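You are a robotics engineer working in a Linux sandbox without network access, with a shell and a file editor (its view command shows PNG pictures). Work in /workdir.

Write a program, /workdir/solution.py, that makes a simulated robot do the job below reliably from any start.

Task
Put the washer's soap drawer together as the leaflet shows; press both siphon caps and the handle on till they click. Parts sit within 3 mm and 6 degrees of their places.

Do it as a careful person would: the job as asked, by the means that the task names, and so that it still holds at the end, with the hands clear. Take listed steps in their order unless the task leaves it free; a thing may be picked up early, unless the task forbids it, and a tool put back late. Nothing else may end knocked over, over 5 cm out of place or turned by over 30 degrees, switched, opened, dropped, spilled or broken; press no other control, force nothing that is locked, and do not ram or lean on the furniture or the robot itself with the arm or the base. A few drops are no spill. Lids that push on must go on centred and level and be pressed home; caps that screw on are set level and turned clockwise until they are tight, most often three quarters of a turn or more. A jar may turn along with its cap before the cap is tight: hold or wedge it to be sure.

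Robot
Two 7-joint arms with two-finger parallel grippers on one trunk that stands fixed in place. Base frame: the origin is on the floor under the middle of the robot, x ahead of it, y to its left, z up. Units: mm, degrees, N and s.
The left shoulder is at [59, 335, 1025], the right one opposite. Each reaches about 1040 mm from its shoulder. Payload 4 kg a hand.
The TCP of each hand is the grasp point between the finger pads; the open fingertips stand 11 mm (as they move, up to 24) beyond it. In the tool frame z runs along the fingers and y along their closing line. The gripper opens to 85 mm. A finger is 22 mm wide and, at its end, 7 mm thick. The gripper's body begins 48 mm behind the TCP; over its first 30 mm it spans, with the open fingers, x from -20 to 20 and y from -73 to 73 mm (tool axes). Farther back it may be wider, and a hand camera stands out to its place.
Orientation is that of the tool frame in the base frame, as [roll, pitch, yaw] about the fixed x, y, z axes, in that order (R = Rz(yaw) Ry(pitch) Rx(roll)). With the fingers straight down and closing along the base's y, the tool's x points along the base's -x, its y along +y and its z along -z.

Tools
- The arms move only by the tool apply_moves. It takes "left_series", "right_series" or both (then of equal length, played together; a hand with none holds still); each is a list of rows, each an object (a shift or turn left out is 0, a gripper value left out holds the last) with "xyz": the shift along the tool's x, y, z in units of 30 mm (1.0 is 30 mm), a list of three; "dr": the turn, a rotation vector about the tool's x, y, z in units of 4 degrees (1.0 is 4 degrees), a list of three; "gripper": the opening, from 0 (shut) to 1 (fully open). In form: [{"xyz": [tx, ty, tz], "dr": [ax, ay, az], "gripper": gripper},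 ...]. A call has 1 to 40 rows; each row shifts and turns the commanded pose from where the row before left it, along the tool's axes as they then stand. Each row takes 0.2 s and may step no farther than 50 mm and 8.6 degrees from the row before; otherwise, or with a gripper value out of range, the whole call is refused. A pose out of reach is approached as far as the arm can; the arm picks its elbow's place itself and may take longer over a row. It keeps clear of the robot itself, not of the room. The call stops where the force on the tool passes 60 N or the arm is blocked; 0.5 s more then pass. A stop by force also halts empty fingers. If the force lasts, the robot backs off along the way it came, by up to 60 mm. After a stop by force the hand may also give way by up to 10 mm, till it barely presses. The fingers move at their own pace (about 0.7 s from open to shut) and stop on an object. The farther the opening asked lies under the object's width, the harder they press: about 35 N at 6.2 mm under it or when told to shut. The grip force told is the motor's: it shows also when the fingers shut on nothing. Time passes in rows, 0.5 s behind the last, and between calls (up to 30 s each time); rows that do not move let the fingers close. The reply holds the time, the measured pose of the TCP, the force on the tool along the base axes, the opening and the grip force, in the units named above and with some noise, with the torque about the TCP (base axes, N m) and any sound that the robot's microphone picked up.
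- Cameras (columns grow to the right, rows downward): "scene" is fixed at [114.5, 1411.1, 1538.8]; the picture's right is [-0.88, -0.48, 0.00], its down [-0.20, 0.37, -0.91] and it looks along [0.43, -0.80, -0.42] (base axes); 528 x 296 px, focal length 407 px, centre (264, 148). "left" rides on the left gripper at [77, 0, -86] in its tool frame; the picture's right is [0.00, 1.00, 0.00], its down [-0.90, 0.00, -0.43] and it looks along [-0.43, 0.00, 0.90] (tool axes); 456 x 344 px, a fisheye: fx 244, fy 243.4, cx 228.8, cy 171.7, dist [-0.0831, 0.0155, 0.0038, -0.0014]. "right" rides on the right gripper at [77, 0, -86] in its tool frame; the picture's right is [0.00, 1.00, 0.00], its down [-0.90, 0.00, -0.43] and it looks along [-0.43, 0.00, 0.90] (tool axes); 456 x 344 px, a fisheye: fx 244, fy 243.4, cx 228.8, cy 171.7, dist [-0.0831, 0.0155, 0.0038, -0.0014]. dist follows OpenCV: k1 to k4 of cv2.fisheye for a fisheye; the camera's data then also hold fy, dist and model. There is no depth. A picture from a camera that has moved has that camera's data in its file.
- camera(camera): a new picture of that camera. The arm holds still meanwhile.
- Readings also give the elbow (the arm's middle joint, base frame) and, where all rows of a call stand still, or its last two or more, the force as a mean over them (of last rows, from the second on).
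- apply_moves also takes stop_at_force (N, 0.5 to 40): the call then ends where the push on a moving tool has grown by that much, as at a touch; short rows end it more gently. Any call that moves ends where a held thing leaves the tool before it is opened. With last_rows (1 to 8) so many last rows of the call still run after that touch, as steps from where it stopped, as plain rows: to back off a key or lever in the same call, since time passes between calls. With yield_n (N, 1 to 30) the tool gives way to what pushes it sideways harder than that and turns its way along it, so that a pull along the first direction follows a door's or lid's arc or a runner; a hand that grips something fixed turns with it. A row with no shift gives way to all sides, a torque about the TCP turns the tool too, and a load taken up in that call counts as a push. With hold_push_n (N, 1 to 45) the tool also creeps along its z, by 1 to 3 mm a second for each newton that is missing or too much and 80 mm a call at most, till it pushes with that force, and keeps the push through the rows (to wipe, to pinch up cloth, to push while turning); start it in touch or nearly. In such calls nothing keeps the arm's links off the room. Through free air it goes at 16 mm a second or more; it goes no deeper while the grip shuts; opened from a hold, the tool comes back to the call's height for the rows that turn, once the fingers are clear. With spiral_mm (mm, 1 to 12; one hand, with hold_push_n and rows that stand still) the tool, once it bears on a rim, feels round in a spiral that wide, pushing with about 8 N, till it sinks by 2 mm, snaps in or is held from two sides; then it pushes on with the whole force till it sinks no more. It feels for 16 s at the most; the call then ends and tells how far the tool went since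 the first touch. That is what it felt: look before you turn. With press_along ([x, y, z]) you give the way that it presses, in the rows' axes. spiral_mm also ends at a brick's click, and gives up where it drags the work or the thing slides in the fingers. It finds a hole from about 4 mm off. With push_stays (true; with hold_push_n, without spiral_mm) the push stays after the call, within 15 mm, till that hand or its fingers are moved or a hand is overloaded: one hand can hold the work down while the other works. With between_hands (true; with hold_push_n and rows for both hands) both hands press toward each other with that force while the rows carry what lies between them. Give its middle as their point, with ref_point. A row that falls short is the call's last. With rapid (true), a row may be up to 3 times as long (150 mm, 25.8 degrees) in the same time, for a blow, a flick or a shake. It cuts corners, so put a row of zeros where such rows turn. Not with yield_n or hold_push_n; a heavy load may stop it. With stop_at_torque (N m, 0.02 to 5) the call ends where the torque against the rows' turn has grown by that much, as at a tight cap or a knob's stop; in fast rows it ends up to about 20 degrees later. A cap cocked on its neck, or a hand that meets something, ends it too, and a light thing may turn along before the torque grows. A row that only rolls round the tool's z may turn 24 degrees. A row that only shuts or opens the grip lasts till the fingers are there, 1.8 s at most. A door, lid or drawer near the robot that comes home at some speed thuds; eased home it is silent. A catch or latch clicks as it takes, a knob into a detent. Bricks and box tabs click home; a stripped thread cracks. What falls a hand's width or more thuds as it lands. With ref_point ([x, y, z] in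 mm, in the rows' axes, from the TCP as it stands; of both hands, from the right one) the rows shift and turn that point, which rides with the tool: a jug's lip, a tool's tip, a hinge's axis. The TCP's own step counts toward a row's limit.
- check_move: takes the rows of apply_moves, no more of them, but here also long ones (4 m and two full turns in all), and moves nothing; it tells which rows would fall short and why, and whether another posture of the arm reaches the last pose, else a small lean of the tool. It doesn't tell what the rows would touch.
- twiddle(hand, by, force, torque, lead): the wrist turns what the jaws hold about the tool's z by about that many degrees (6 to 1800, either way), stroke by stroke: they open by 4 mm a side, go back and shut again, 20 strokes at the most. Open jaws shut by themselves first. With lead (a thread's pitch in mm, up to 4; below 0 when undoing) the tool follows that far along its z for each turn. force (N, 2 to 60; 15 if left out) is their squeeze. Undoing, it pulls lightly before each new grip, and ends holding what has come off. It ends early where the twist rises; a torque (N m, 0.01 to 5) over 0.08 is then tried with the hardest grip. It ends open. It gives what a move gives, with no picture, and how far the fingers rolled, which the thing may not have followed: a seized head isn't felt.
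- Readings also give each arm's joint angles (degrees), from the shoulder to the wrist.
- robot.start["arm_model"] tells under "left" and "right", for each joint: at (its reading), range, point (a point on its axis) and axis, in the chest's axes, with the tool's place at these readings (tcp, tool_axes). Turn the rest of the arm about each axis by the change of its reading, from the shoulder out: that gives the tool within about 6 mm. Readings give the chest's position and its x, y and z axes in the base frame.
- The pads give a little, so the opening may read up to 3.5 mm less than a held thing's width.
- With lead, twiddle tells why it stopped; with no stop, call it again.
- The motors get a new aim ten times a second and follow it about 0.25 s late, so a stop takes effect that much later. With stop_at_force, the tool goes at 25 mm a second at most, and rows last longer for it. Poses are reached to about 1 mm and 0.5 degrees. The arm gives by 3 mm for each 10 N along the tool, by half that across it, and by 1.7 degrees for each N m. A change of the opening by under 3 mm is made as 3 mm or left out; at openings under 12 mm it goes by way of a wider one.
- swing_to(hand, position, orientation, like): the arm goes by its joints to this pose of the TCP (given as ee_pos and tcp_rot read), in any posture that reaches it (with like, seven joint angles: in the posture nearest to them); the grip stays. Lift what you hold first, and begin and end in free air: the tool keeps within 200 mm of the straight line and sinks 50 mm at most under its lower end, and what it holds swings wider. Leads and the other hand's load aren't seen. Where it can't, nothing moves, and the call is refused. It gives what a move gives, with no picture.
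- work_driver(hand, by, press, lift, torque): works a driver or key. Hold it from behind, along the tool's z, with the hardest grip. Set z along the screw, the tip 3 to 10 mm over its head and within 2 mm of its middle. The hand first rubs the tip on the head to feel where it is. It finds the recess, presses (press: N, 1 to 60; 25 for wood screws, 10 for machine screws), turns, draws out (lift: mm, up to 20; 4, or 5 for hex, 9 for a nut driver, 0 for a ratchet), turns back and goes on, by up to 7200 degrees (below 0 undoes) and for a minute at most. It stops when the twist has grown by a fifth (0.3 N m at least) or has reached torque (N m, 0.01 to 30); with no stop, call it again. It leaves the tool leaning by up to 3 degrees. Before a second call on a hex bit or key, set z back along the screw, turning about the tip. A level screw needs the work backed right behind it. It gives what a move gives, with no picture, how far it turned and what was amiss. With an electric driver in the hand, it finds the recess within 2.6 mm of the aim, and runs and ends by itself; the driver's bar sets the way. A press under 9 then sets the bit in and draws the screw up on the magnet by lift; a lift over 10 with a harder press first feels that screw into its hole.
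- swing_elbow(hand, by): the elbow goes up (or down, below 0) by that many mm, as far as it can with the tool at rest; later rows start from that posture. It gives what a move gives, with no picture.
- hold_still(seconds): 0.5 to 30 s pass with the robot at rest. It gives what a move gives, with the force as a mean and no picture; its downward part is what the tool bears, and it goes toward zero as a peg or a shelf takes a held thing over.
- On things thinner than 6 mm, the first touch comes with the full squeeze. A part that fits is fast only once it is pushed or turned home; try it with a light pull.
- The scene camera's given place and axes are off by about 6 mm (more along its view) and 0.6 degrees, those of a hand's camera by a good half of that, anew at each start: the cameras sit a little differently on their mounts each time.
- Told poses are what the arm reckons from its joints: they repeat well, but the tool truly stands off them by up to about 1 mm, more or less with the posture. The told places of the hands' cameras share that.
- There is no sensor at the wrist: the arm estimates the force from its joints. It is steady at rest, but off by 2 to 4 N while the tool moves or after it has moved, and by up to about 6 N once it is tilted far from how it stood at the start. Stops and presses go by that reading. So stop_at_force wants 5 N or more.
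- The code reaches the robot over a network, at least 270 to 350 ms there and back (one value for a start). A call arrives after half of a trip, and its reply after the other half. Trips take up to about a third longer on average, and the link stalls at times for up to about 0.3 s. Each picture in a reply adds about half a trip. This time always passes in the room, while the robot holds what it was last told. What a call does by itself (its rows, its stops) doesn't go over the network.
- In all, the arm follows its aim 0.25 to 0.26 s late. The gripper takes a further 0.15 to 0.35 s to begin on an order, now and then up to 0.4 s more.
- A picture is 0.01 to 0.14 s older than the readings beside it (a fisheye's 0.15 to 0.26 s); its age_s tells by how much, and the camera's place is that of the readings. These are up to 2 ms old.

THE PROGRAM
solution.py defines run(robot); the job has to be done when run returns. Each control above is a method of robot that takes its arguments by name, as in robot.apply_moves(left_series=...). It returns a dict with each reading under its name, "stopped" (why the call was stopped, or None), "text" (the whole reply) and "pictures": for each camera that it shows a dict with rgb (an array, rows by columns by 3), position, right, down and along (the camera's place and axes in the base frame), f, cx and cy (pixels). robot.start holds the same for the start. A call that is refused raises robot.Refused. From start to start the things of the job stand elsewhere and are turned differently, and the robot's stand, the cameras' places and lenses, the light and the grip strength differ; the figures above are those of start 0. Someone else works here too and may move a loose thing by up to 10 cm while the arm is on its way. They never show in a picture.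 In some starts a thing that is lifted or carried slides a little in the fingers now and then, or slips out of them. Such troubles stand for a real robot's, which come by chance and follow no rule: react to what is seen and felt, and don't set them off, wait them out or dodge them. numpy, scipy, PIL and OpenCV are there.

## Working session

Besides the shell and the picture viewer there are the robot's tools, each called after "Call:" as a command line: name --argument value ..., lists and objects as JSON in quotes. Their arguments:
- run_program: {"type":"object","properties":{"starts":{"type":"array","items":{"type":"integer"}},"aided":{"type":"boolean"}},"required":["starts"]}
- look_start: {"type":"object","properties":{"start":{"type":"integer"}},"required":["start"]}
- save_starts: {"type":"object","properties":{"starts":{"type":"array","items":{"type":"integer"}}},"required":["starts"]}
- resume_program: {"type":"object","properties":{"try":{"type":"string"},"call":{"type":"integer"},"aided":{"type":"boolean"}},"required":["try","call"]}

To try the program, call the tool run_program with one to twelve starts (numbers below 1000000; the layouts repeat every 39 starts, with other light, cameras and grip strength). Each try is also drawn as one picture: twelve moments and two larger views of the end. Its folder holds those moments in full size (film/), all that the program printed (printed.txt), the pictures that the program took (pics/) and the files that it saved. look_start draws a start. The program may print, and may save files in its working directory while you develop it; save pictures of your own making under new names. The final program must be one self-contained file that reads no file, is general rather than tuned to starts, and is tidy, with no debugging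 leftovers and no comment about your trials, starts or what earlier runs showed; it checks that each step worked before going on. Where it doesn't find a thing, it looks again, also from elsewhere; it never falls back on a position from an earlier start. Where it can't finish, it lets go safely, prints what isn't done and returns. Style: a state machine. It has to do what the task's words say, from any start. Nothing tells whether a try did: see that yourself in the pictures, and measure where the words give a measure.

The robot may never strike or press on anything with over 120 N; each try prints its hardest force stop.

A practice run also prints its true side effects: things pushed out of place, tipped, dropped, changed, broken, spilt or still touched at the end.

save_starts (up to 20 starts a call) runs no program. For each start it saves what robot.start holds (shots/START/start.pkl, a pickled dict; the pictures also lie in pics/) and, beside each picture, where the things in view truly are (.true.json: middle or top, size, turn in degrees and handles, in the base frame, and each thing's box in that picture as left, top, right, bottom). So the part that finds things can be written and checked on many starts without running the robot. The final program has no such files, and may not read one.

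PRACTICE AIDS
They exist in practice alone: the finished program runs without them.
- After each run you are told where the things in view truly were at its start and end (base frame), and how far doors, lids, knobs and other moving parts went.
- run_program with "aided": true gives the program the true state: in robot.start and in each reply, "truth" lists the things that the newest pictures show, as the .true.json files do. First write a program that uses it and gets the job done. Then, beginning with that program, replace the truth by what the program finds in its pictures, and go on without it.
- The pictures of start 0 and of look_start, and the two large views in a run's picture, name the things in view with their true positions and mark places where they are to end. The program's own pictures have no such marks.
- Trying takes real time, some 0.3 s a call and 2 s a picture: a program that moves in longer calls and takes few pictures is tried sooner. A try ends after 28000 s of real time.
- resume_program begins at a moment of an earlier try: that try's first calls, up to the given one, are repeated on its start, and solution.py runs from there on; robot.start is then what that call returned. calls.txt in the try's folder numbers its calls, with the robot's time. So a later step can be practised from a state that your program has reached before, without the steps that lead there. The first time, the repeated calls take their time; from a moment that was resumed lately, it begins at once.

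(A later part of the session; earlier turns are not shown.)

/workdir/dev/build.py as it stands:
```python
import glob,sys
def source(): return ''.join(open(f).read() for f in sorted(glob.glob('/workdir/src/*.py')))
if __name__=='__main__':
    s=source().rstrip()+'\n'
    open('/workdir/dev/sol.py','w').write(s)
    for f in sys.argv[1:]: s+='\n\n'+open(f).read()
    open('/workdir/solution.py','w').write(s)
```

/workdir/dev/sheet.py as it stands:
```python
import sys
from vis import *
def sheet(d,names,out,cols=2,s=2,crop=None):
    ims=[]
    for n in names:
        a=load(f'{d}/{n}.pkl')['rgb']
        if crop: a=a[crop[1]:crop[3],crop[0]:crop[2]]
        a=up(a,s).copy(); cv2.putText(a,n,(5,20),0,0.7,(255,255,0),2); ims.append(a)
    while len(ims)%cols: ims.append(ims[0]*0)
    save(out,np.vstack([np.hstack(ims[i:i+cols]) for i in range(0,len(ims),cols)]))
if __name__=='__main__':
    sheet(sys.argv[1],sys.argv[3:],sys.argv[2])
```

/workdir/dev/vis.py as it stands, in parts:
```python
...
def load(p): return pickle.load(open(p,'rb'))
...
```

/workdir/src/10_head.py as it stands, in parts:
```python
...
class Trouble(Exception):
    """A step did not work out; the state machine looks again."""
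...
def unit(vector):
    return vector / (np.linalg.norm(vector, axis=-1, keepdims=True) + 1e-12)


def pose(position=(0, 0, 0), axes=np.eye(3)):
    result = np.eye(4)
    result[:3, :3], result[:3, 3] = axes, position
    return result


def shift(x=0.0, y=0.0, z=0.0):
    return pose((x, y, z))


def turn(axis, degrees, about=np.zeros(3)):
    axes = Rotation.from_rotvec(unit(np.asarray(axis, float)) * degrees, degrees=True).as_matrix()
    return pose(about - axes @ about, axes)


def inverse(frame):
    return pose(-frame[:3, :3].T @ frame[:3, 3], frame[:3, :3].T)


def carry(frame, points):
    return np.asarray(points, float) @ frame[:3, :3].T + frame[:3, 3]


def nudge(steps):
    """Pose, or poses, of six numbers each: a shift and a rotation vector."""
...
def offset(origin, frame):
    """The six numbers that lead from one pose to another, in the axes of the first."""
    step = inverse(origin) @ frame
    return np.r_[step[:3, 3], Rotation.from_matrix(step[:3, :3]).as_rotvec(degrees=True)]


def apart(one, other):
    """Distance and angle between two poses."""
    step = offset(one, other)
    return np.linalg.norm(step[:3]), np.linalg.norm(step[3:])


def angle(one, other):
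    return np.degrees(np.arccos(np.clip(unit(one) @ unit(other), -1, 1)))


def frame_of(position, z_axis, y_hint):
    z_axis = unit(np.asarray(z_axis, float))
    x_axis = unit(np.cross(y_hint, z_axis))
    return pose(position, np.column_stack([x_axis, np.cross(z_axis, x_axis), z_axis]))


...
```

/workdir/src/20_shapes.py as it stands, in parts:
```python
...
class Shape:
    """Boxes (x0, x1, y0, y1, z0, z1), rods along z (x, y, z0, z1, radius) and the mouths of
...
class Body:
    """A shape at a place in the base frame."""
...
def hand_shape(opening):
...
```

View /workdir/start0/pics/000_scene.png

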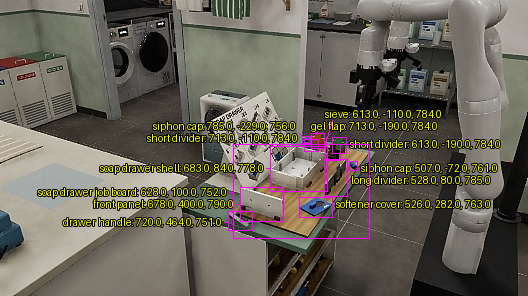

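```bash
cd /workdir/dev; python3 sheet.py ../runs/004_start4 ../tmp/a.png s_all s_a s_c s_e; python3 sheet.py ../runs/004_start4 ../tmp/b.png cap_a cap_b fp_a fp_c; python3 sheet.py ../runs/004_start4 ../tmp/c.png cov_a h_a ld_a p_a; cat ../runs/004_start4/calls.txt | head -20; cat e2.py
```

```text
1 2.8 s apply_moves
2 4.9 s apply_moves
3 6.3 s hold_still
4 6.6 s camera
5 8.5 s apply_moves
6 9.8 s hold_still
7 10.2 s camera
8 11.7 s apply_moves
9 13.1 s hold_still
10 13.4 s camera
11 14.7 s apply_moves
12 16.1 s hold_still
13 16.4 s camera
14 18.5 s apply_moves
15 19.9 s hold_still
16 20.2 s camera
17 22.1 s apply_moves
18 23.4 s hold_still
19 23.7 s camera
20 27.6 s apply_moves
def run(robot):
    b=Bot(robot)
    T={t['name']:t for t in robot.start['truth']}
    B=np.array(T['soap drawer job board']['centre']); B[2]=0
    p,R0=b.pose('right'); b.go('right',(p+[-100,-250,50],R0))
    def look(name,t,yaw,tilt,d,h='left'):
        R=rot(Z,yaw)@rot(Y,25.6-tilt)@DOWN
        p,R=cam_pose(B+t,R,d)
        print(name,end=' '); b.go(h,(p,R)); b.take(robot.hold_still(seconds=0.5)); b.pic(h,name)
    look('s_all',[55,-16,780],0,10,260)
    look('s_a',[55,80,806],0,0,150)
    look('s_b',[55,0,806],0,0,150)
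    look('s_c',[55,-100,806],0,0,150)
    look('s_d',[90,-90,790],0,30,165)
    look('s_e',[90,30,790],0,30,165)
    look('s_f',[55,105,790],-90,35,170)
    look('s_g',[20,20,780],-90,25,175)
    look('s_h',[20,-60,780],-90,25,175)
    look('s_i',[55,-110,790],-90,35,170)
    look('s_j',[10,-20,790],-170,20,190)
    look('s_k',[55,105,800],-90,0,150)
    look('ld_a',[-100,-20,800],-90,15,190)
    look('ld_b',[-100,-20,790],0,55,175)
    look('ld_c',[-100,-20,815],0,0,150)
    look('ld_d',[-100,-20,790],-170,35,200)
    look('cap_a',[-51,-41,761],-90,0,200)
    look('fp_a',[50,300,825],0,0,150)
    look('fp_b',[50,300,800],-90,50,180)
    look('h_a',[-30,228,760],-30,0,200)
    look('cov_a',[-95,226,760],0,0,160)
    look('cov_b',[-95,226,760],0,50,150)
    look('fp_c',[50,300,800],60,40,190)
    look('fp_d',[50,240,780],0,10,190)
    p,R0=b.pose('left'); b.go('left',(B+[-100,300,1050],DOWN))
    look('p_a',[35,-250,815],0,0,170,'right')
    look('p_b',[35,-290,790],90,50,190,'right')
    look('cap_b',[-60,-364,751],76,30,150,'right')
    look('cap_c',[-60,-364,751],0,0,150,'right')
    look('cap_d',[-60,-364,751],76,60,150,'right')
```

View /workdir/tmp/a.png

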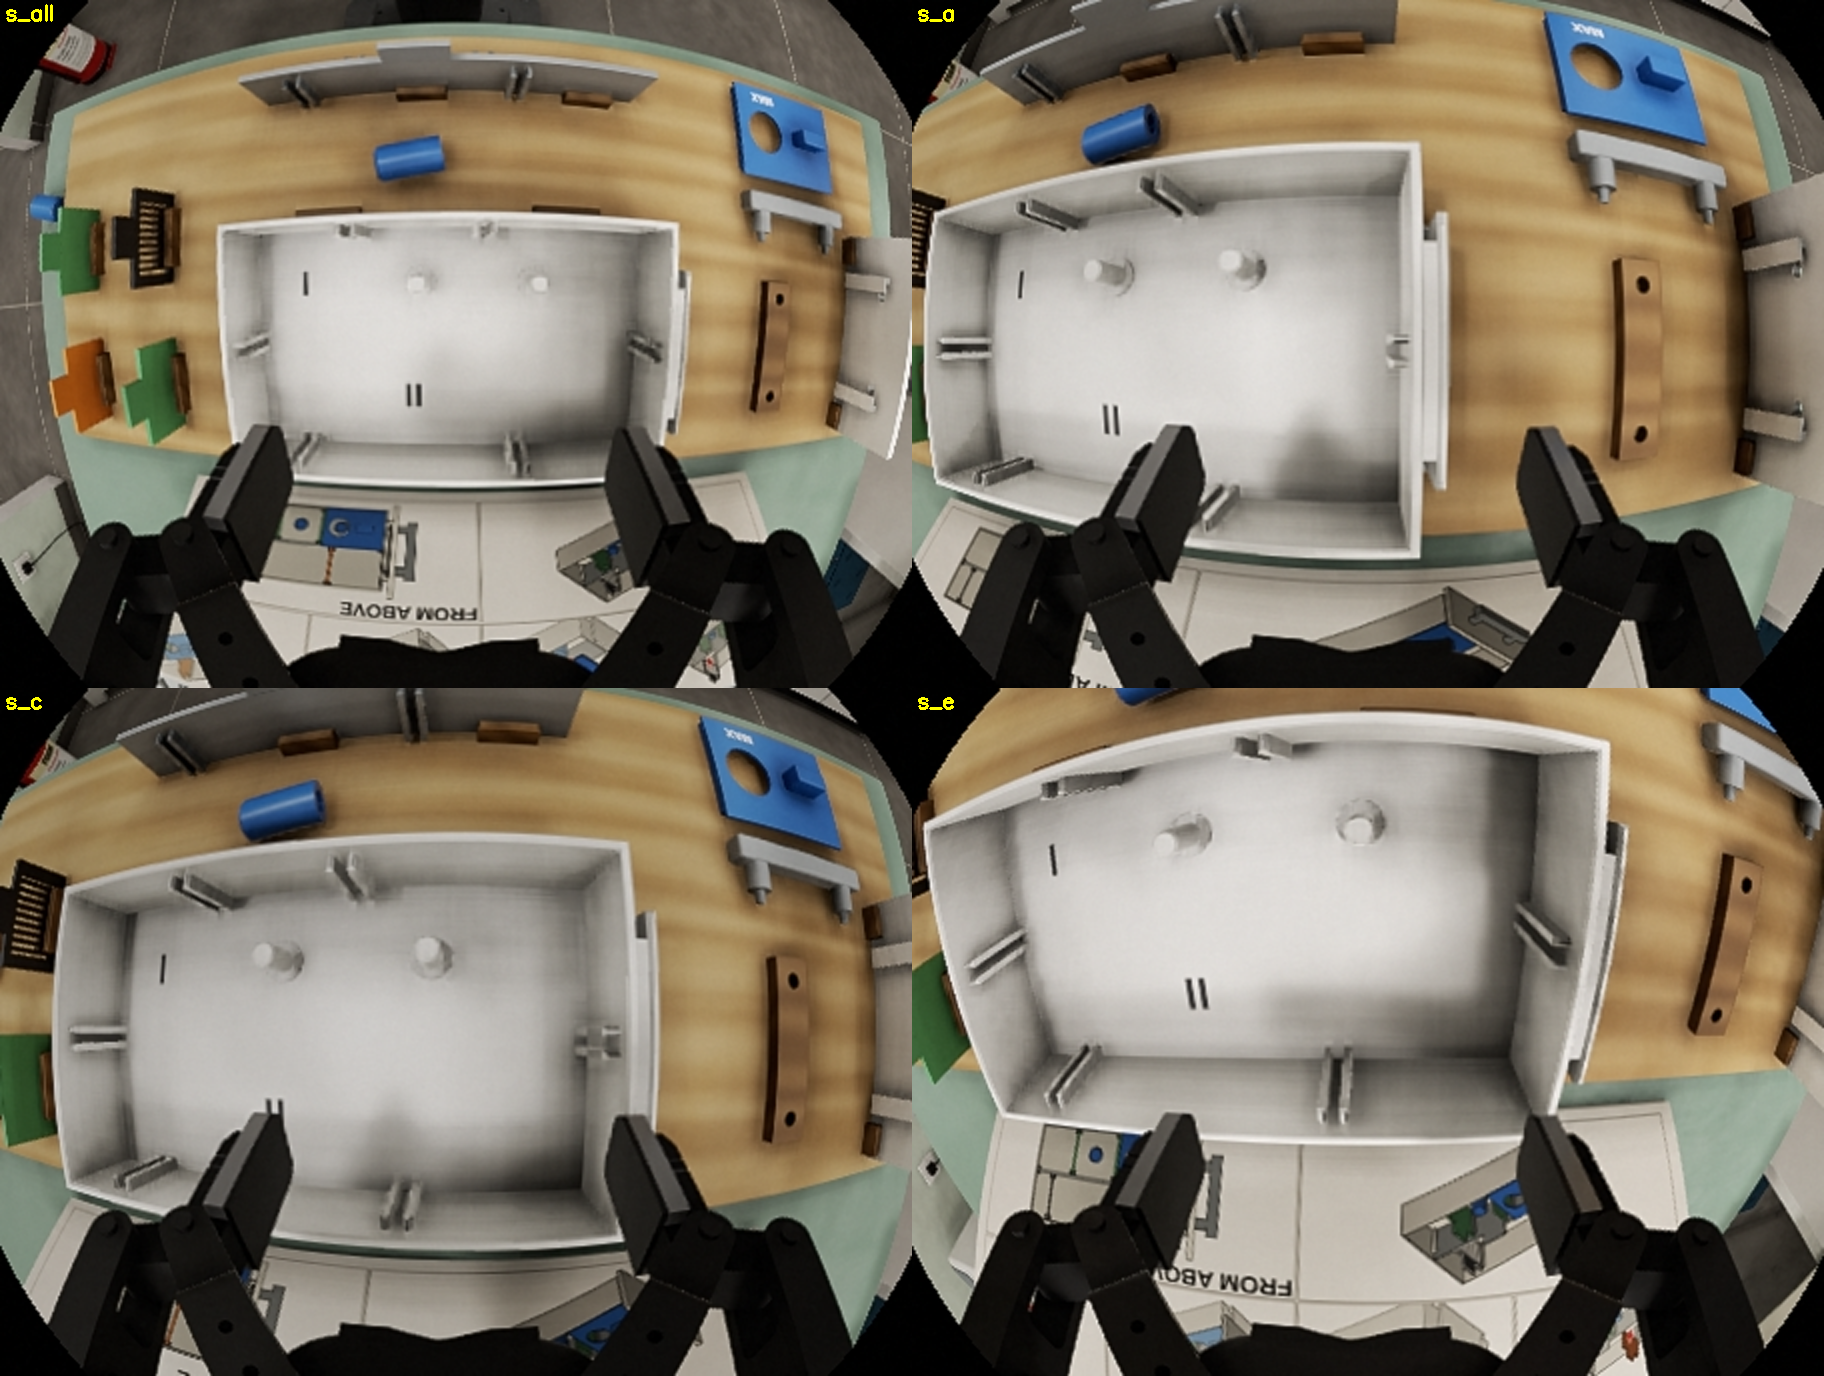

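View /workdir/tmp/b.png

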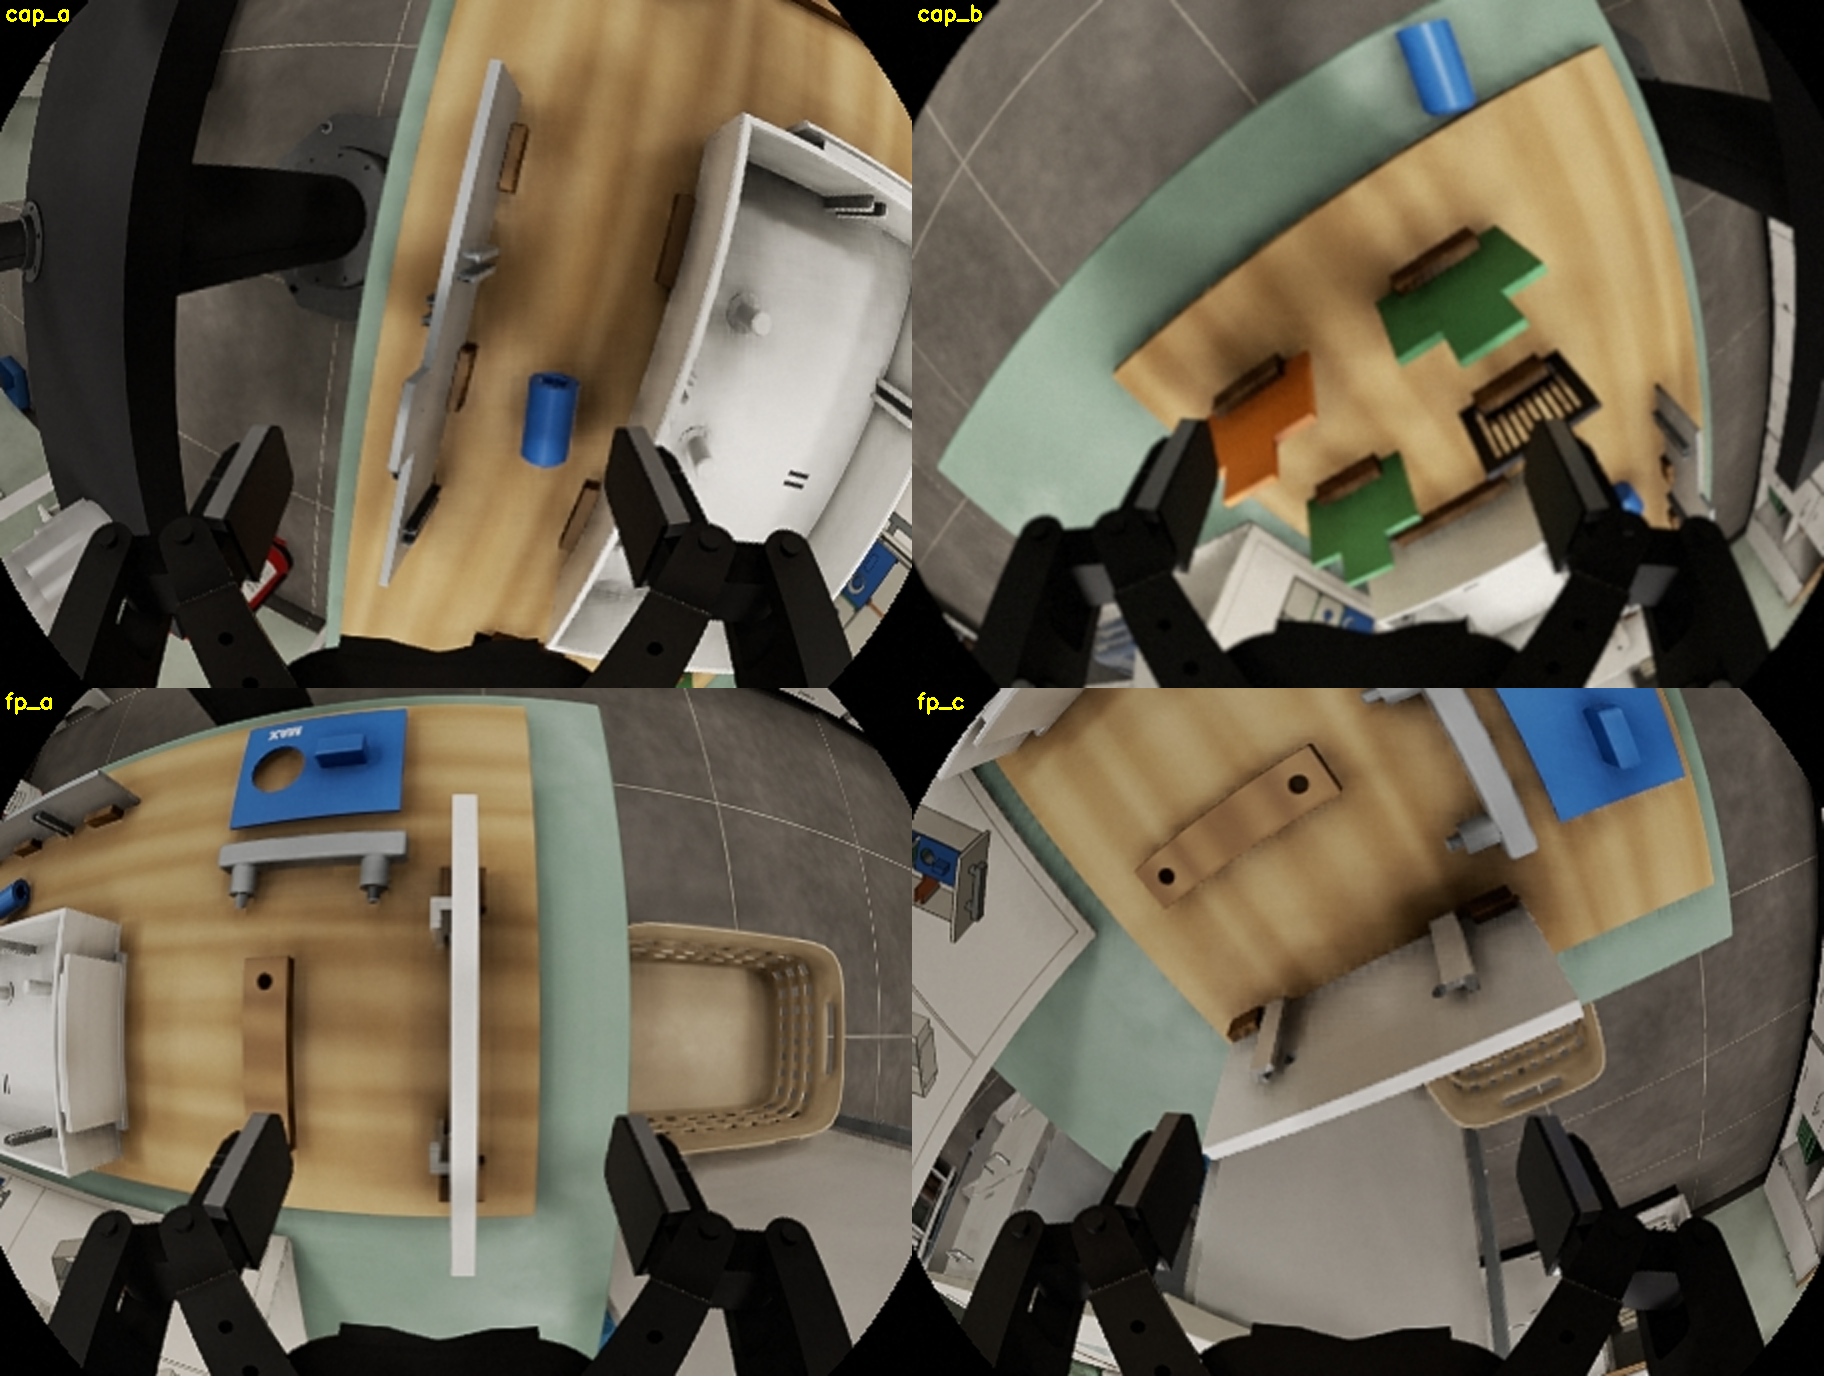

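View /workdir/tmp/c.png

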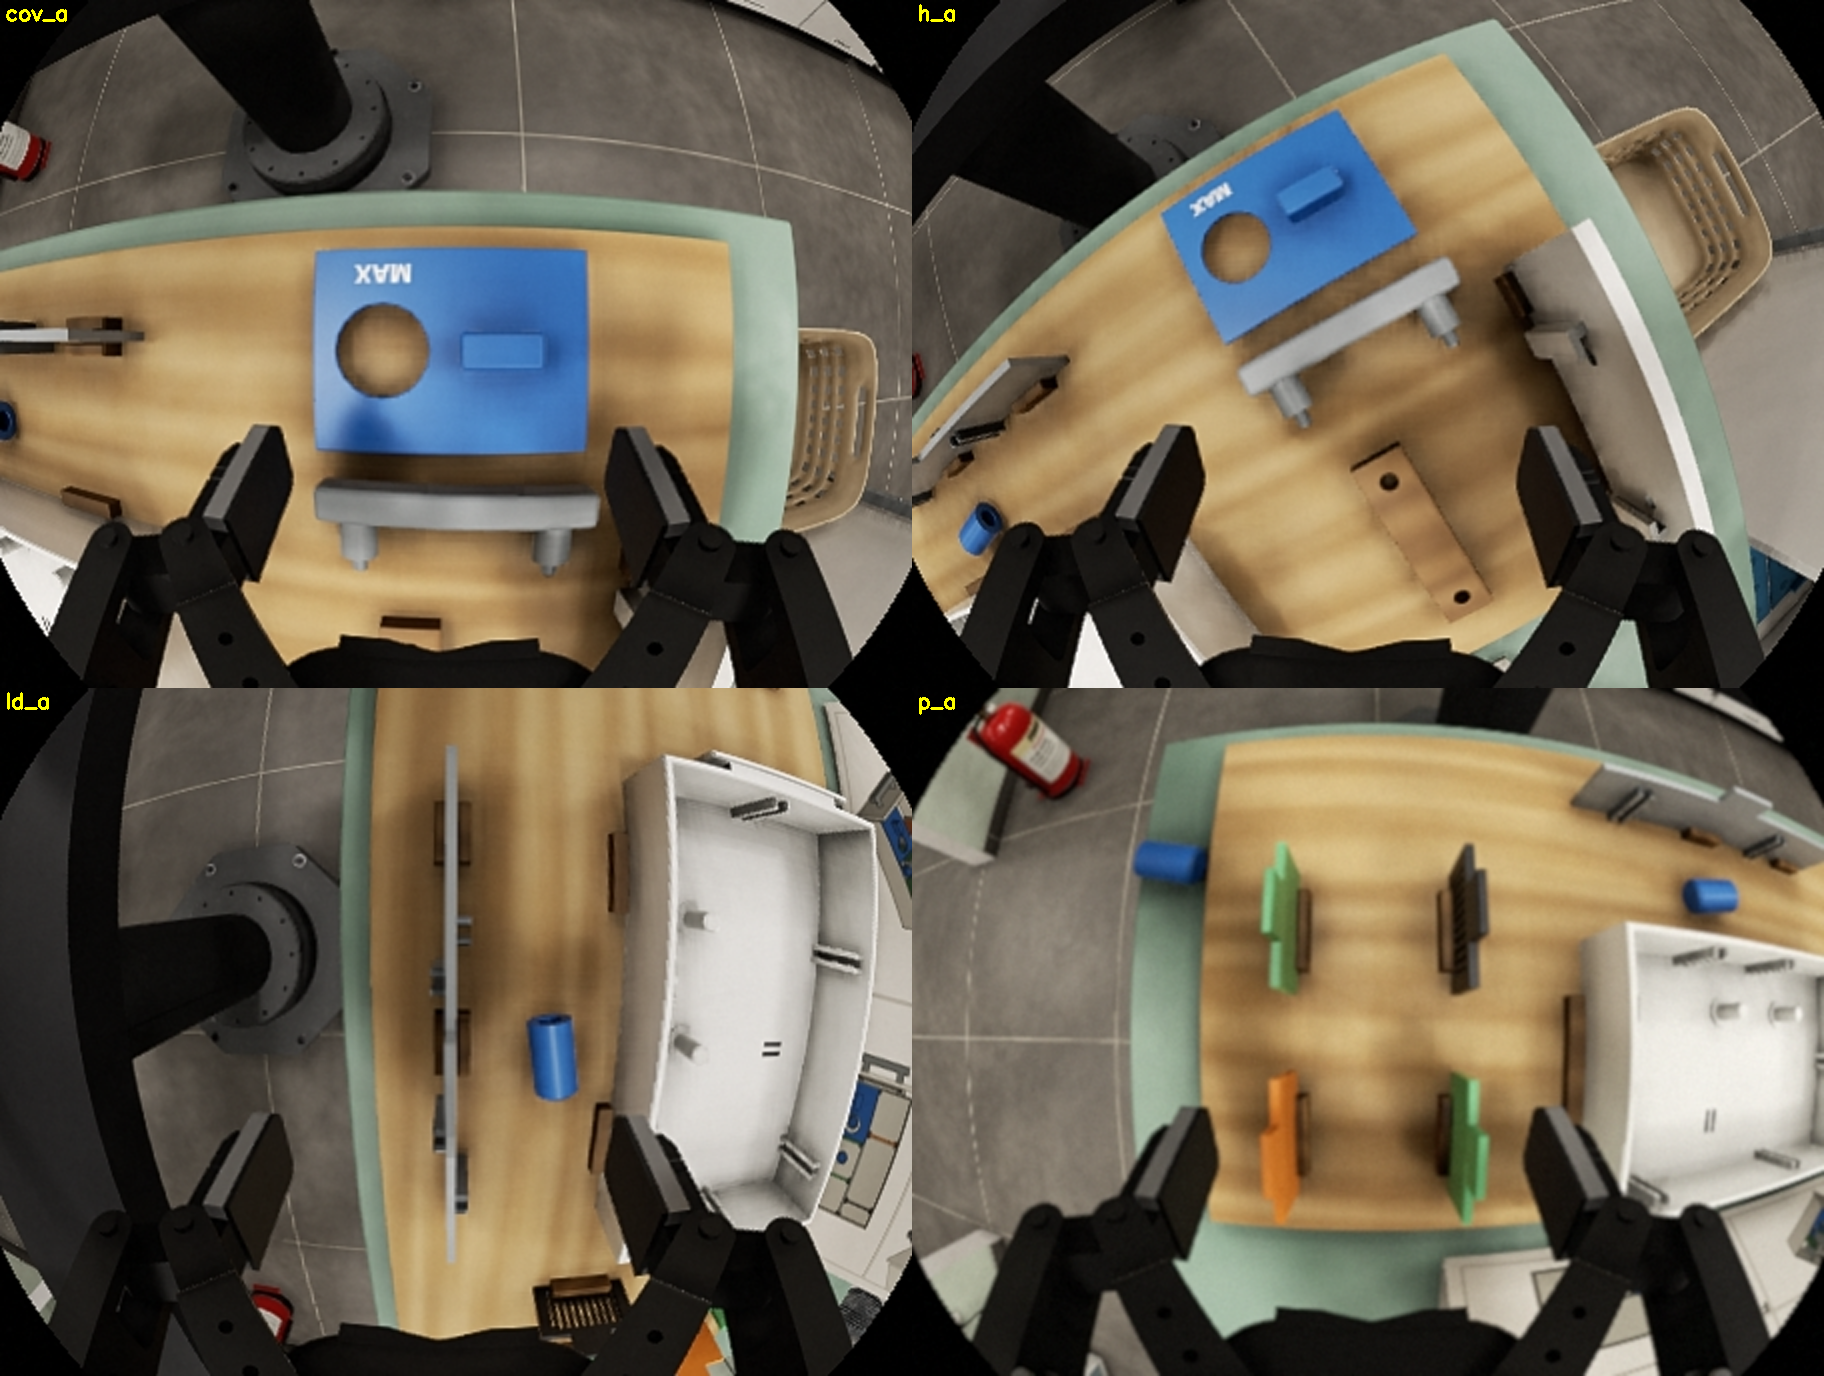

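```bash
cd /workdir/dev; python3 - <<'E'
import pickle,numpy as np,cv2
ims=[]
for s in range(29):
    st=pickle.load(open(f'../shots/{s}/start.pkl','rb'))
    if s<6 or s>26: print(s,st['chest position'],st['left_ee_pos'],st['right_ee_pos'],st['left_tcp_rot'],st['right_tcp_rot'],st['left_joint angles'])
    if s<20: ims.append(cv2.resize(st['pictures']['left']['rgb'],None,fx=.8,fy=.8))
print(st.keys()); 
for j in st['arm_model']['left']['joints'] if 'joints' in st['arm_model']['left'] else [st['arm_model']['left']]: print(j)
print(st['text'][:1500])
cv2.imwrite('../tmp/a.png',np.vstack([np.hstack(ims[i:i+5]) for i in range(0,20,5)])[:,:,::-1])
E
grep -n "go " ../runs/004_start4/printed.txt | cut -c1-230 | head -40
```

```text
0 [0.0, -0.0, 1024.8] [420.0, 187.9, 1102.9] [419.1, -189.0, 1085.9] [180.0, 0.0, 180.0] [179.9, 0.1, -180.0] [-10.0, 13.8, -40.8, 83.7, 9.0, 85.8, 149.3]
1 [-0.0, -0.1, 1024.9] [454.3, 72.4, 1075.6] [447.9, -307.2, 1055.9] [180.0, 0.0, 180.0] [179.9, -0.1, 179.9] [23.2, 23.0, -15.5, 73.0, 6.0, 84.8, 141.9]
2 [-0.0, 0.2, 1024.8] [539.7, 60.8, 1068.0] [460.1, -289.2, 1068.4] [-179.9, 0.1, -179.9] [179.9, 0.0, -180.0] [15.9, 36.8, -29.6, 54.7, 17.2, 92.0, 140.1]
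3 [0.1, 0.1, 1024.8] [441.1, 128.0, 1108.6] [540.8, -378.3, 1029.2] [179.9, -0.1, 180.0] [-179.9, 0.1, 180.0] [11.5, 17.9, -23.6, 75.1, 7.1, 88.5, 145.7]
4 [0.1, 0.2, 1024.8] [442.4, 125.3, 1091.6] [487.5, -241.4, 1007.9] [-180.0, 0.1, -180.0] [179.9, 0.1, -180.0] [8.5, 19.0, -28.5, 77.6, 9.0, 85.6, 143.7]
5 [-0.1, 0.1, 1024.7] [435.1, 148.9, 1071.0] [486.8, -241.4, 1059.9] [-180.0, 0.0, 180.0] [179.9, 0.0, 180.0] [-8.4, 21.1, -49.4, 83.6, 16.0, 82.6, 138.9]
27 [-0.1, -0.0, 1024.7] [453.7, 74.6, 1048.3] [430.8, -331.5, 1102.9] [180.0, 0.0, -180.0] [-180.0, 0.0, 179.9] [21.4, 23.5, -17.7, 77.5, 7.1, 80.1, 141.1]
28 [-0.0, 0.1, 1024.9] [450.6, 90.1, 1036.9] [467.7, -277.6, 1089.6] [-179.9, 0.0, 179.9] [-179.9, 0.0, -180.0] [12.8, 23.8, -28.3, 81.1, 11.2, 77.9, 138.7]
dict_keys(['stopped', 'text', 'time_s', 'left_ee_pos', 'left_tcp_rot', 'left_force', 'left_wrist_torque', 'left_opening', 'left_grasp_force', 'left_joint angles', 'left_elbow', 'right_ee_pos', 'right_tcp_rot', 'right_force', 'right_wrist_torque', 'right_opening', 'right_grasp_force', 'right_joint angles', 'right_elbow', 'chest position', 'chest axes', 'head pan, tilt', 'pictures', 'arm_model'])
{'at': [12.78, 23.82, -28.34, 81.05, 11.24, 77.94, 138.65], 'range': [[-175.0, 175.0], [-126.0, 126.0], [-175.0, 175.0], [2.0, 145.0], [-175.0, 175.0], [-117.0, 117.0], [-175.0, 175.0]], 'point': [[60.0, 330.0, -128.4], [61.2, 335.2, 0.0], [145.5, 322.7, 192.5], [224.4, 299.0, 386.1], [373.3, 159.3, 343.8], [450.8, 90.6, 321.7], [450.6, 90.3, 154.3]], 'axis': [[0.0, 0.0, -1.0], [0.2212, 0.9752, 0.0], [0.3938, -0.0893, 0.9148], [0.6182, 0.7623, -0.1917], [0.7332, -0.6471, -0.2088], [0.6615, 0.7499, -0.0012], [-0.0006, -0.001, -1.0]], 'slides': [False, False, False, False, False, False, False], 'tcp': [450.5, 90.2, 12.2],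 'tool_axes': [[-1.0, 0.0011, 0.0006], [0.0011, 1.0, -0.001], [-0.0006, -0.001, -1.0]]}
time_s: 0.0
left_ee_pos: [450.6, 90.1, 1036.9]
left_tcp_rot: [-179.9, 0.0, 179.9]
left_force: [0.0, 0.0, 0.0]
left_wrist_torque: [0.0, 0.0, 0.0]
left_opening: 85.2
left_grasp_force: 0.1
left_joint angles: [12.8, 23.8, -28.3, 81.1, 11.2, 77.9, 138.7]
left_elbow: [223.9, 298.8, 1411.0]
right_ee_pos: [467.7, -277.6, 1089.6]
right_tcp_rot: [-179.9, 0.0, -180.0]
right_force: [0.0, 0.0, 0.0]
right_wrist_torque: [0.0, 0.0, 0.0]
right_opening: 85.2
right_grasp_force: 0.0
right_joint angles: [-38.0, 29.7, -75.6, 81.3, 28.8, 90.5, 144.8]
right_elbow: [213.9, -463.1, 1392.8]
chest position: [-0.0, 0.1, 1024.9]
chest axes: [[1.0, -0.0002, 0.0], [0.0002, 1.0, 0.0], [0.0, 0.0, 1.0]]
head pan, tilt: [-7.4, 55.6]
1:go right [ 387.5 -491.4 1057.9] err [ 0.4  0.6 -0.1] [ 0.  -0.1 -0. ] F [-0.6, -0.7, 0.7] open 85.1 None [] t 2.8
2:s_all go left [588.6  34.  932.4] err [ 0.4 -0.3  0.6] [ 0.1  0.1 -0. ] F [0.5, -0.6, -0.7] open 85.1 None [] t 4.9
3:s_a go left [615.1 130.  845.1] err [-0.6  0.4 -0.1] [-0.2  0.1 -0. ] F [-1.2, -1.9, -0.4] open 85.1 None [] t 8.5
4:s_b go left [615.1  50.  845.1] err [-0.8 42.2 -0.6] [-0.1 -0.2  0. ] F [-1.0, -0.5, -0.6] open 85.1 None [] t 11.7
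5:s_c go left [615.1 -50.  845.1] err [ -2.1 138.4  -0.7] [-0.1 -0.2  0.1] F [-1.0, -1.5, -0.5] open 85.1 None [] t 14.7
6:s_d go left [618.7 -40.  852.9] err [ 0.9 -0.1 -0.5] [ 0.1 -0.   0. ] F [-1.1, 0.4, -1.5] open 85.1 None [] t 18.5
7:s_e go left [618.7  80.  852.9] err [-1.  -0.3  0.9] [ 0.   0.1 -0.1] F [-0.9, -1.8, 0.7] open 85.1 None [] t 22.1
8:s_f go left [583.  162.6 856.8] err [ 10.6 -24.1  -1.6] [ 1.1  0.9 27.4] F [-1.6, -0.2, 0.2] open 85.1 None [] t 27.6
9:s_g go left [548.   68.  851.7] err [44.9 70.   3.1] [-8.7 -1.5 27.4] F [-0.7, -0.3, 0.1] open 85.1 None [] t 30.5
10:s_h go left [548.  -12.  851.7] err [ 43.8 148.3   2.5] [-8.2 -1.3 27.4] F [-0.6, -0.2, -0.1] open 85.1 None [] t 33.4
11:s_i go left [583.  -52.4 856.8] err [  8.5 187.4  -2.5] [ 1.6  1.1 26.9] F [-0.6, -0.6, -0.2] open 85.1 None [] t 36.3
12:s_j go left [535.   29.5 875.3] err [ 56.6 105.7 -21. ] [-13.3   7.6 106.5] F [-0.6, -0.5, -0.2] open 85.1 None [] t 39.2
13:s_k go left [583.  122.9 839.1] err [ 8.  13.1 14.1] [-32.7  -7.1  26.3] F [-0.8, 0.3, 0.1] open 85.1 None [] t 42.1
14:ld_a go left [428.   19.5 884.7] err [ 0.2 -0.3 -0.1] [ 0.3 -0.2  0.1] F [-1.2, -1.1, 0.0] open 85.1 None [] t 46.0
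15:ld_b go left [393.9  30.  853. ] err [ 0.9 -0.3  0.6] [0.1 0.3 0. ] F [-0.5, 0.0, 0.3] open 85.1 None [] t 51.4
16:ld_c go left [460.1  30.  854.1] err [-0.7  0.1 -0.1] [-0.5  0.  -0.1] F [-0.9, -0.4, 0.2] open 85.1 None [] t 55.7
17:ld_d go left [452.5  34.3 881.4] err [  2.   -2.2 -15. ] [27.8  2.3 88.6] F [-1.2, -1.6, 0.4] open 85.1 None [] t 60.6
18:cap_a go left [477.  -23.  850.1] err [-22.1  53.1  15.3] [-16.1  13.   14.5] F [-0.7, -0.1, -0.4] open 85.1 None [] t 63.5
19:fp_a go left [610.1 350.  864.1] err [ 0.3 -0.5  0.1] [-0.1 -0.1  0. ] F [-1.2, -0.6, -0.9] open 85.1 None [] t 69.2
20:fp_b go left [578.  382.3 869. ] err [ 17.4 -20.8  -3.5] [23.7 23.8 51.3] F [-0.5, -0.4, -0.9] open 85.1 None [] t 73.4
21:h_a go left [525.8 262.  849.1] err [-0.2  1.2 -1.1] [-0.  -0.2 -0.1] F [0.1, -0.7, -0.1] open 85.1 None [] t 77.7
22:cov_a go left [465.1 276.  809.1] err [-0.4 -0.1  0.7] [0.3 0.3 0.2] F [-1.9, -0.2, -0.5] open 85.1 None [] t 81.4
23:cov_b go left [423.7 276.  809.7] err [ 0.3 -0.9  0.4] [-0.3 -0.2  0.1] F [0.2, -0.7, 0.2] open 85.1 None [] t 85.5
24:fp_c go left [564.9 327.2 881.2] err [-0.5 -0.1  0.9] [ 0.1  0.2 -0.1] F [-0.9, -0.4, 0.1] open 85.1 None [] t 90.0
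25:fp_d go left [595.8 290.  863.5] err [ 0.5 -0.4 -0.3] [-0.5  0.1  0. ] F [-1.6, -0.8, -0.4] open 85.1 None [] t 94.5
26:go left [ 428.  350. 1050.] err [ 0.3 -1.2 -0.2] [ 0.3 -0.1  0. ] F [-0.1, -0.3, -0.3] open 85.1 None [] t 99.4
27:p_a go right [ 595.1 -200.   874.1] err [-0.5 -1.2  1.2] [ 0.1 -0.1  0.3] F [1.1, 1.7, -1.0] open 85.1 None [] t 103.2
28:p_b go right [ 563.  -280.   865.4] err [12.6 34.   2.8] [-16.1  16.1 -34.6] F [0.2, 0.5, -0.5] open 85.1 None [] t 108.8
29:cap_b go right [ 470.  -306.   800.9] err [86.7 50.1 56. ] [  3.7   7.8 -19.5] F [0.1, 0.6, -0.6] open 85.1 None [] t 111.7
30:cap_c go right [ 500.1 -314.   790.1] err [ 9.4 13.  39.1] [ 6.1 -2.1  0.6] F [0.8, 0.2, 4.4] open 86.1 stopped in row 9 (right hand): the force on the tool passed its limit at 66 N (the readings are from after the stop); the c
31:cap_d go right [ 463.7 -331.3  798.4] err [11.5  8.   4.8] [ -9.7  13.8 -17.5] F [-0.4, 0.9, 0.0] open 85.1 None [] t 122.5
```

View /workdir/tmp/a.png

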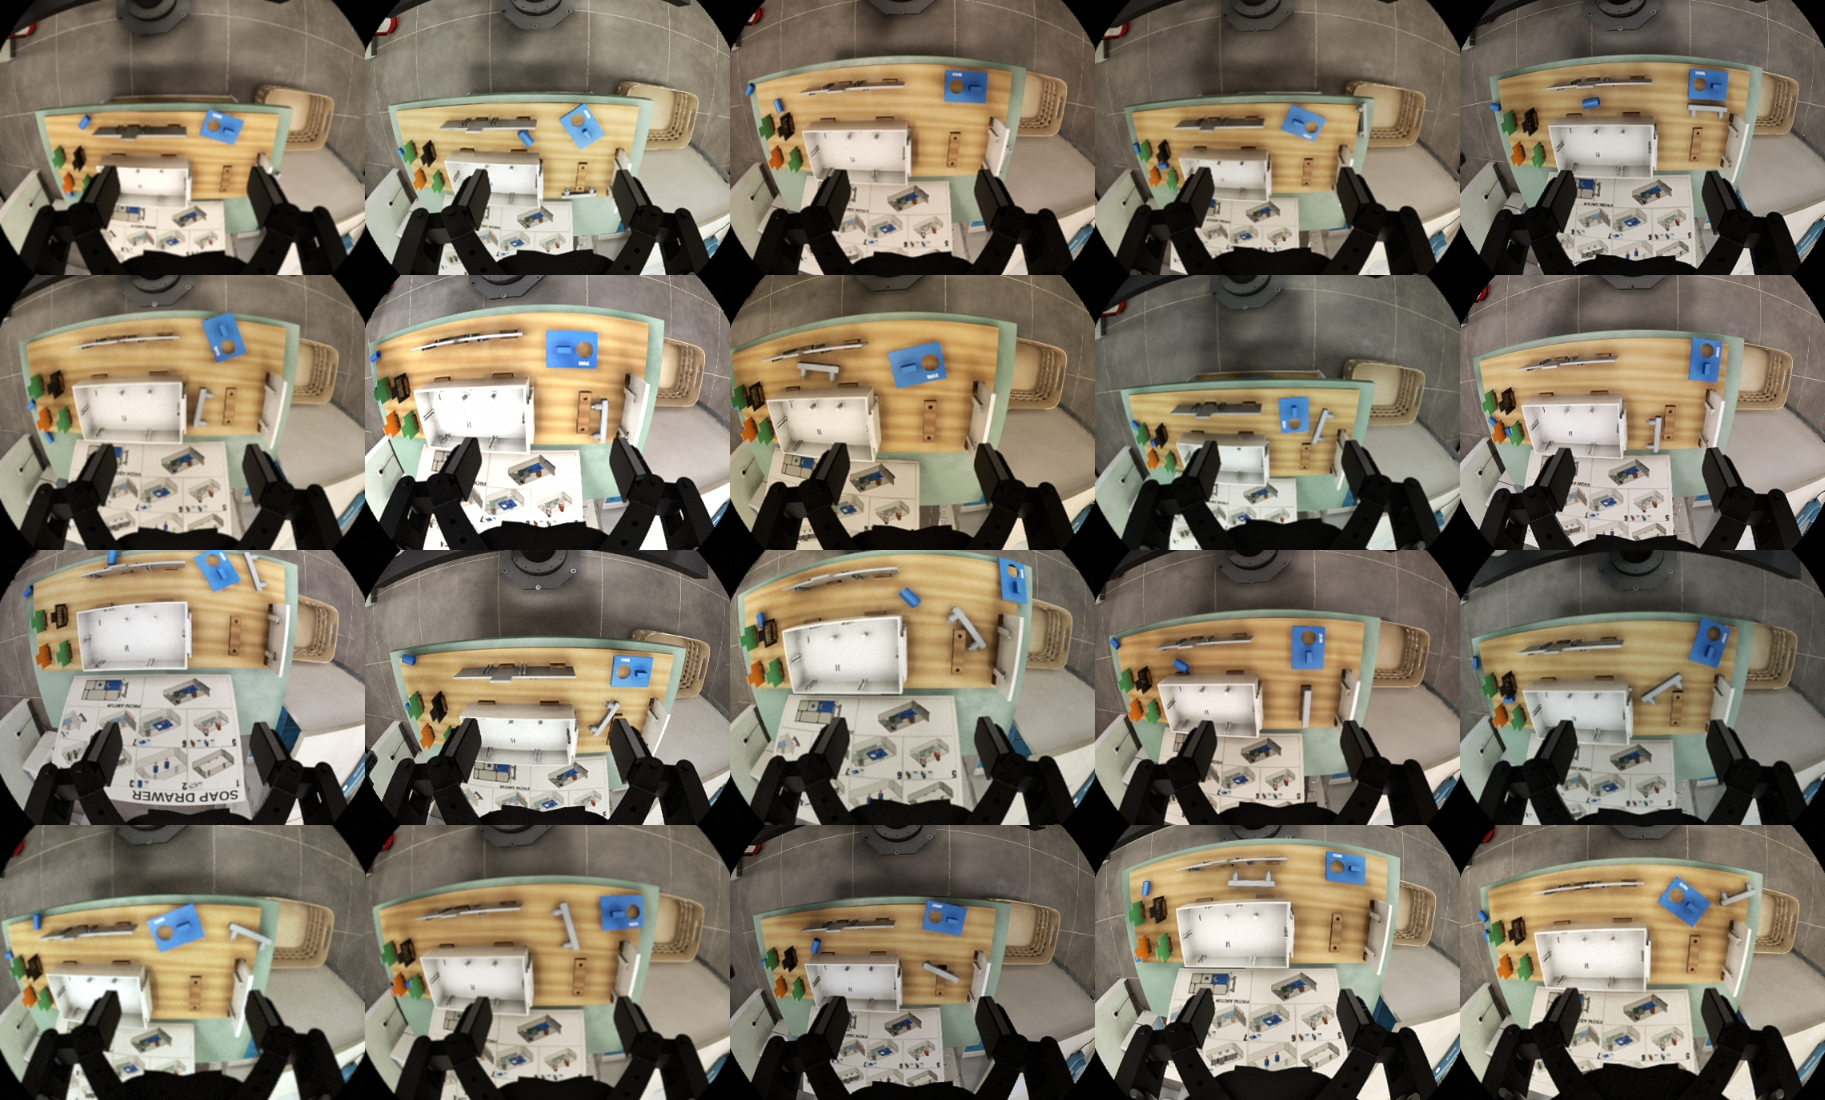

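```bash
cd /workdir; cat > src/40_arm.py <<'E'
# ------------------------------------------------------------------ the arms

UPPER_ARM, FOREARM, WRIST = 421.0, 314.0, 309.0
FOREARM_SHAPE = Shape(rods=[(0, 0, -45, FOREARM, 48)], spacing=15)


def blend(start, end, step=30.0, turn_step=7.5):
    """Poses in even steps along the straight way from one pose to another."""
    way = offset(start, end)
    count = max(1, int(np.ceil(max(np.linalg.norm(way[:3]) / step, np.linalg.norm(way[3:]) / turn_step) - 1e-6)))
    return list(start @ nudge(np.arange(1, count + 1)[:, None] / count * way))


class Arm:
    """One arm: its reach, its moves, its camera and the part it holds."""

    def __init__(self, robot, name, readings):
        self.robot, self.name, self.readings = robot, name, readings
        self.side = 1 if name == "left" else -1
        self.shoulder = np.array([59.0, 335.0 * self.side, 1025.0])
        self.mount, self.white = np.zeros(6), np.full(3, 210, np.float32)
        self.aim, self.load, self.hold, self.heard = self.tool, None, None, ""

    def reading(self, key):
        return np.asarray(self.readings[f"{self.name}_{key}"], float)

    @property
    def tool(self):
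        return pose(self.reading("ee_pos"), Rotation.from_euler("xyz", self.reading("tcp_rot"), degrees=True).as_matrix())

    @property
    def opening(self):
        return float(np.clip(self.reading("opening"), 0, FULL_OPENING))

    @property
    def hand(self):
        return Body(hand_shape(round(self.opening)), self.tool)

    @property
    def limbs(self):
        wrist = carry(self.tool, -WRIST * Z)
        return [self.hand, Body(FOREARM_SHAPE, frame_of(wrist, self.reading("elbow") - wrist, (1, 2, 3)))]

    def posture(self, tools):
        """For tool poses: the wrist's distance from the shoulder, its bend, its hinge and its twist."""
        forward = tools[..., :3, 2]
        span = tools[..., :3, 3] - WRIST * forward - self.shoulder
        reach = np.linalg.norm(span, axis=-1, keepdims=True)
        along = np.minimum((UPPER_ARM ** 2 - FOREARM ** 2 + reach ** 2) / (2 * reach), UPPER_ARM)
        outward = unit(np.cross(Z, span)) * self.side
        up = unit(np.cross(span, outward)) * self.side
        elbow = unit(span) * along + (0.975 * up + 0.22 * outward) * np.sqrt(UPPER_ARM ** 2 - along ** 2)
        forearm = unit(span - elbow)
        hinge = unit(np.cross(forward, forearm))
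        bend = np.degrees(np.arccos(np.clip((forearm * forward).sum(-1), -1, 1)))
        twist = np.degrees(np.arctan2(-(hinge * tools[..., :3, 0]).sum(-1), (hinge * tools[..., :3, 1]).sum(-1)))
        return reach[..., 0], bend, hinge, twist

    def slack(self, tools):
        """Roughly how many degrees the tightest joint has to spare at these tool poses."""
        reach, bend, _, twist = self.posture(np.asarray(tools))
        return np.min([(724 - reach) / 2, (reach - 280) / 2, bend - 20, 111 - bend, 158 - np.abs(twist)], axis=0)

    def sweep(self, corners):
        """Poses along straight lines through the corners; the wrist untwists the way it can."""
        poses = []
        for start, end in zip(corners, corners[1:]):
            twists = self.posture(np.array([start, end]))[3]
            stride = 30.0 if self.load else 42.0
            count = 1 + int(max(apart(start, end)[0] / stride, angle(start[:3, 2], end[:3, 2]) / 4,
                                abs(twists[1] - twists[0]) / 7))
            for share in np.arange(1, count + 1) / count:
                between = start + (end - start) * share
                hinge = self.posture(frame_of(between[:3, 3], between[:3, 2], (1, 2, 3)))[2]
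                poses.append(frame_of(between[:3, 3], between[:3, 2], hinge)
                             @ turn(Z, twists[0] + (twists[1] - twists[0]) * share))
        return poses

    def call(self, rows, **options):
        reply = self.robot.apply_moves(**{f"{self.name}_series": rows}, **options)
        self.readings.update(reply)
        self.heard += reply["text"].lower()
        if self.load:
            self.load.pose = self.tool @ inverse(self.hold)
        return reply["stopped"]

    def rows(self, poses, step, turn_step):
        steps = [self.aim]
        for target in poses:
            steps += blend(steps[-1], target, step, turn_step)
        ways = [offset(before, after) for before, after in zip(steps, steps[1:])]
        return [{"xyz": (way[:3] / 30).tolist(), "dr": (way[3:] / 4).tolist()} for way in ways]

    def follow(self, poses, step=45.0, turn_step=8.4, opening=None, **options):
        """Runs through the poses; returns why it was stopped, or None."""
        rows = self.rows(poses, step, turn_step) + [{}, {}]
        if opening is not None:
            rows[0]["gripper"] = min(opening / FULL_OPENING, 1.0)
        stopped = None
        while rows and not stopped:
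            stopped, rows = self.call(rows[:40], **options), rows[40:]
        self.aim = self.tool if stopped else poses[-1]
        if self.load and stopped and not self.holding():
            raise Trouble(f"the {self.load.name} left the fingers")
        return stopped

    def move(self, poses, step=45.0, opening=None):
        """A move through free air, which has to arrive."""
        stopped = self.follow(poses, step, opening=opening)
        distance, degrees = apart(self.tool, poses[-1])
        if stopped or distance > 5 or degrees > 2.5:
            self.aim = self.tool
            raise Trouble(f"the {self.name} hand did not get to its place ({stopped or 'out of reach'})")

    def trim(self, target, within=0.35):
        """Takes out what the tool stands off a pose in free air."""
        for _ in range(3):
            self.aim = self.tool
            distance, degrees = apart(self.aim, target)
            if distance > within or degrees > within / 1.5:
                self.move([target])
        self.aim = target

    def set_fingers(self, opening):
        self.call([{"gripper": min(opening / FULL_OPENING, 1.0)}, {}, {}])

    def holding(self):
        return self.opening > 0.8 and self.reading("grasp_force") > 8
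E
cat > dev/t_post.py <<'E'
import build,pickle,glob,re
exec(build.source())
for s in (0,1,2,5,28):
    st=pickle.load(open(f'../shots/{s}/start.pkl','rb'))
    for h in('left','right'):
        a=Arm(None,h,st); r,b,hi,t=a.posture(a.tool); print(h,r.round(),b.round(),t.round(),st[h+'_joint angles'][5:],a.slack(a.tool).round(1), apart(a.sweep([a.tool@shift(30,20,5)@turn(Z,a.side*-100),a.tool])[-1],a.tool))
E
cd dev; python3 t_post.py
```

```text
left 549.0 86.0 -148.0 [85.8, 149.3] 9.9 (np.float64(0.0), np.float64(63.720220176068736))
right 536.0 83.0 148.0 [84.2, 141.5] 10.0 (np.float64(0.0), np.float64(64.09414336791372))
left 595.0 85.0 -138.0 [84.8, 141.9] 20.2 (np.float64(0.0), np.float64(84.33059982921391))
right 518.0 78.0 165.0 [88.7, 139.1] -7.4 (np.float64(0.0), np.float64(29.268692646226416))
left 655.0 91.0 -144.0 [92.0, 140.1] 14.4 (np.float64(0.0), np.float64(72.78574331347104))
right 536.0 80.0 163.0 [89.0, 141.2] -5.5 (np.float64(0.0), np.float64(33.03238323483237))
left 550.0 81.0 -144.0 [82.6, 138.9] 14.1 (np.float64(0.0), np.float64(72.18545324443662))
right 557.0 80.0 158.0 [85.0, 144.1] -0.1 (np.float64(0.0), np.float64(43.78172092353759))
left 562.0 78.0 -139.0 [77.9, 138.7] 19.4 (np.float64(0.0), np.float64(82.87125147593747))
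right 557.0 84.0 162.0 [90.5, 144.8] -4.4 (np.float64(0.0), np.float64(35.245066052065404))
```

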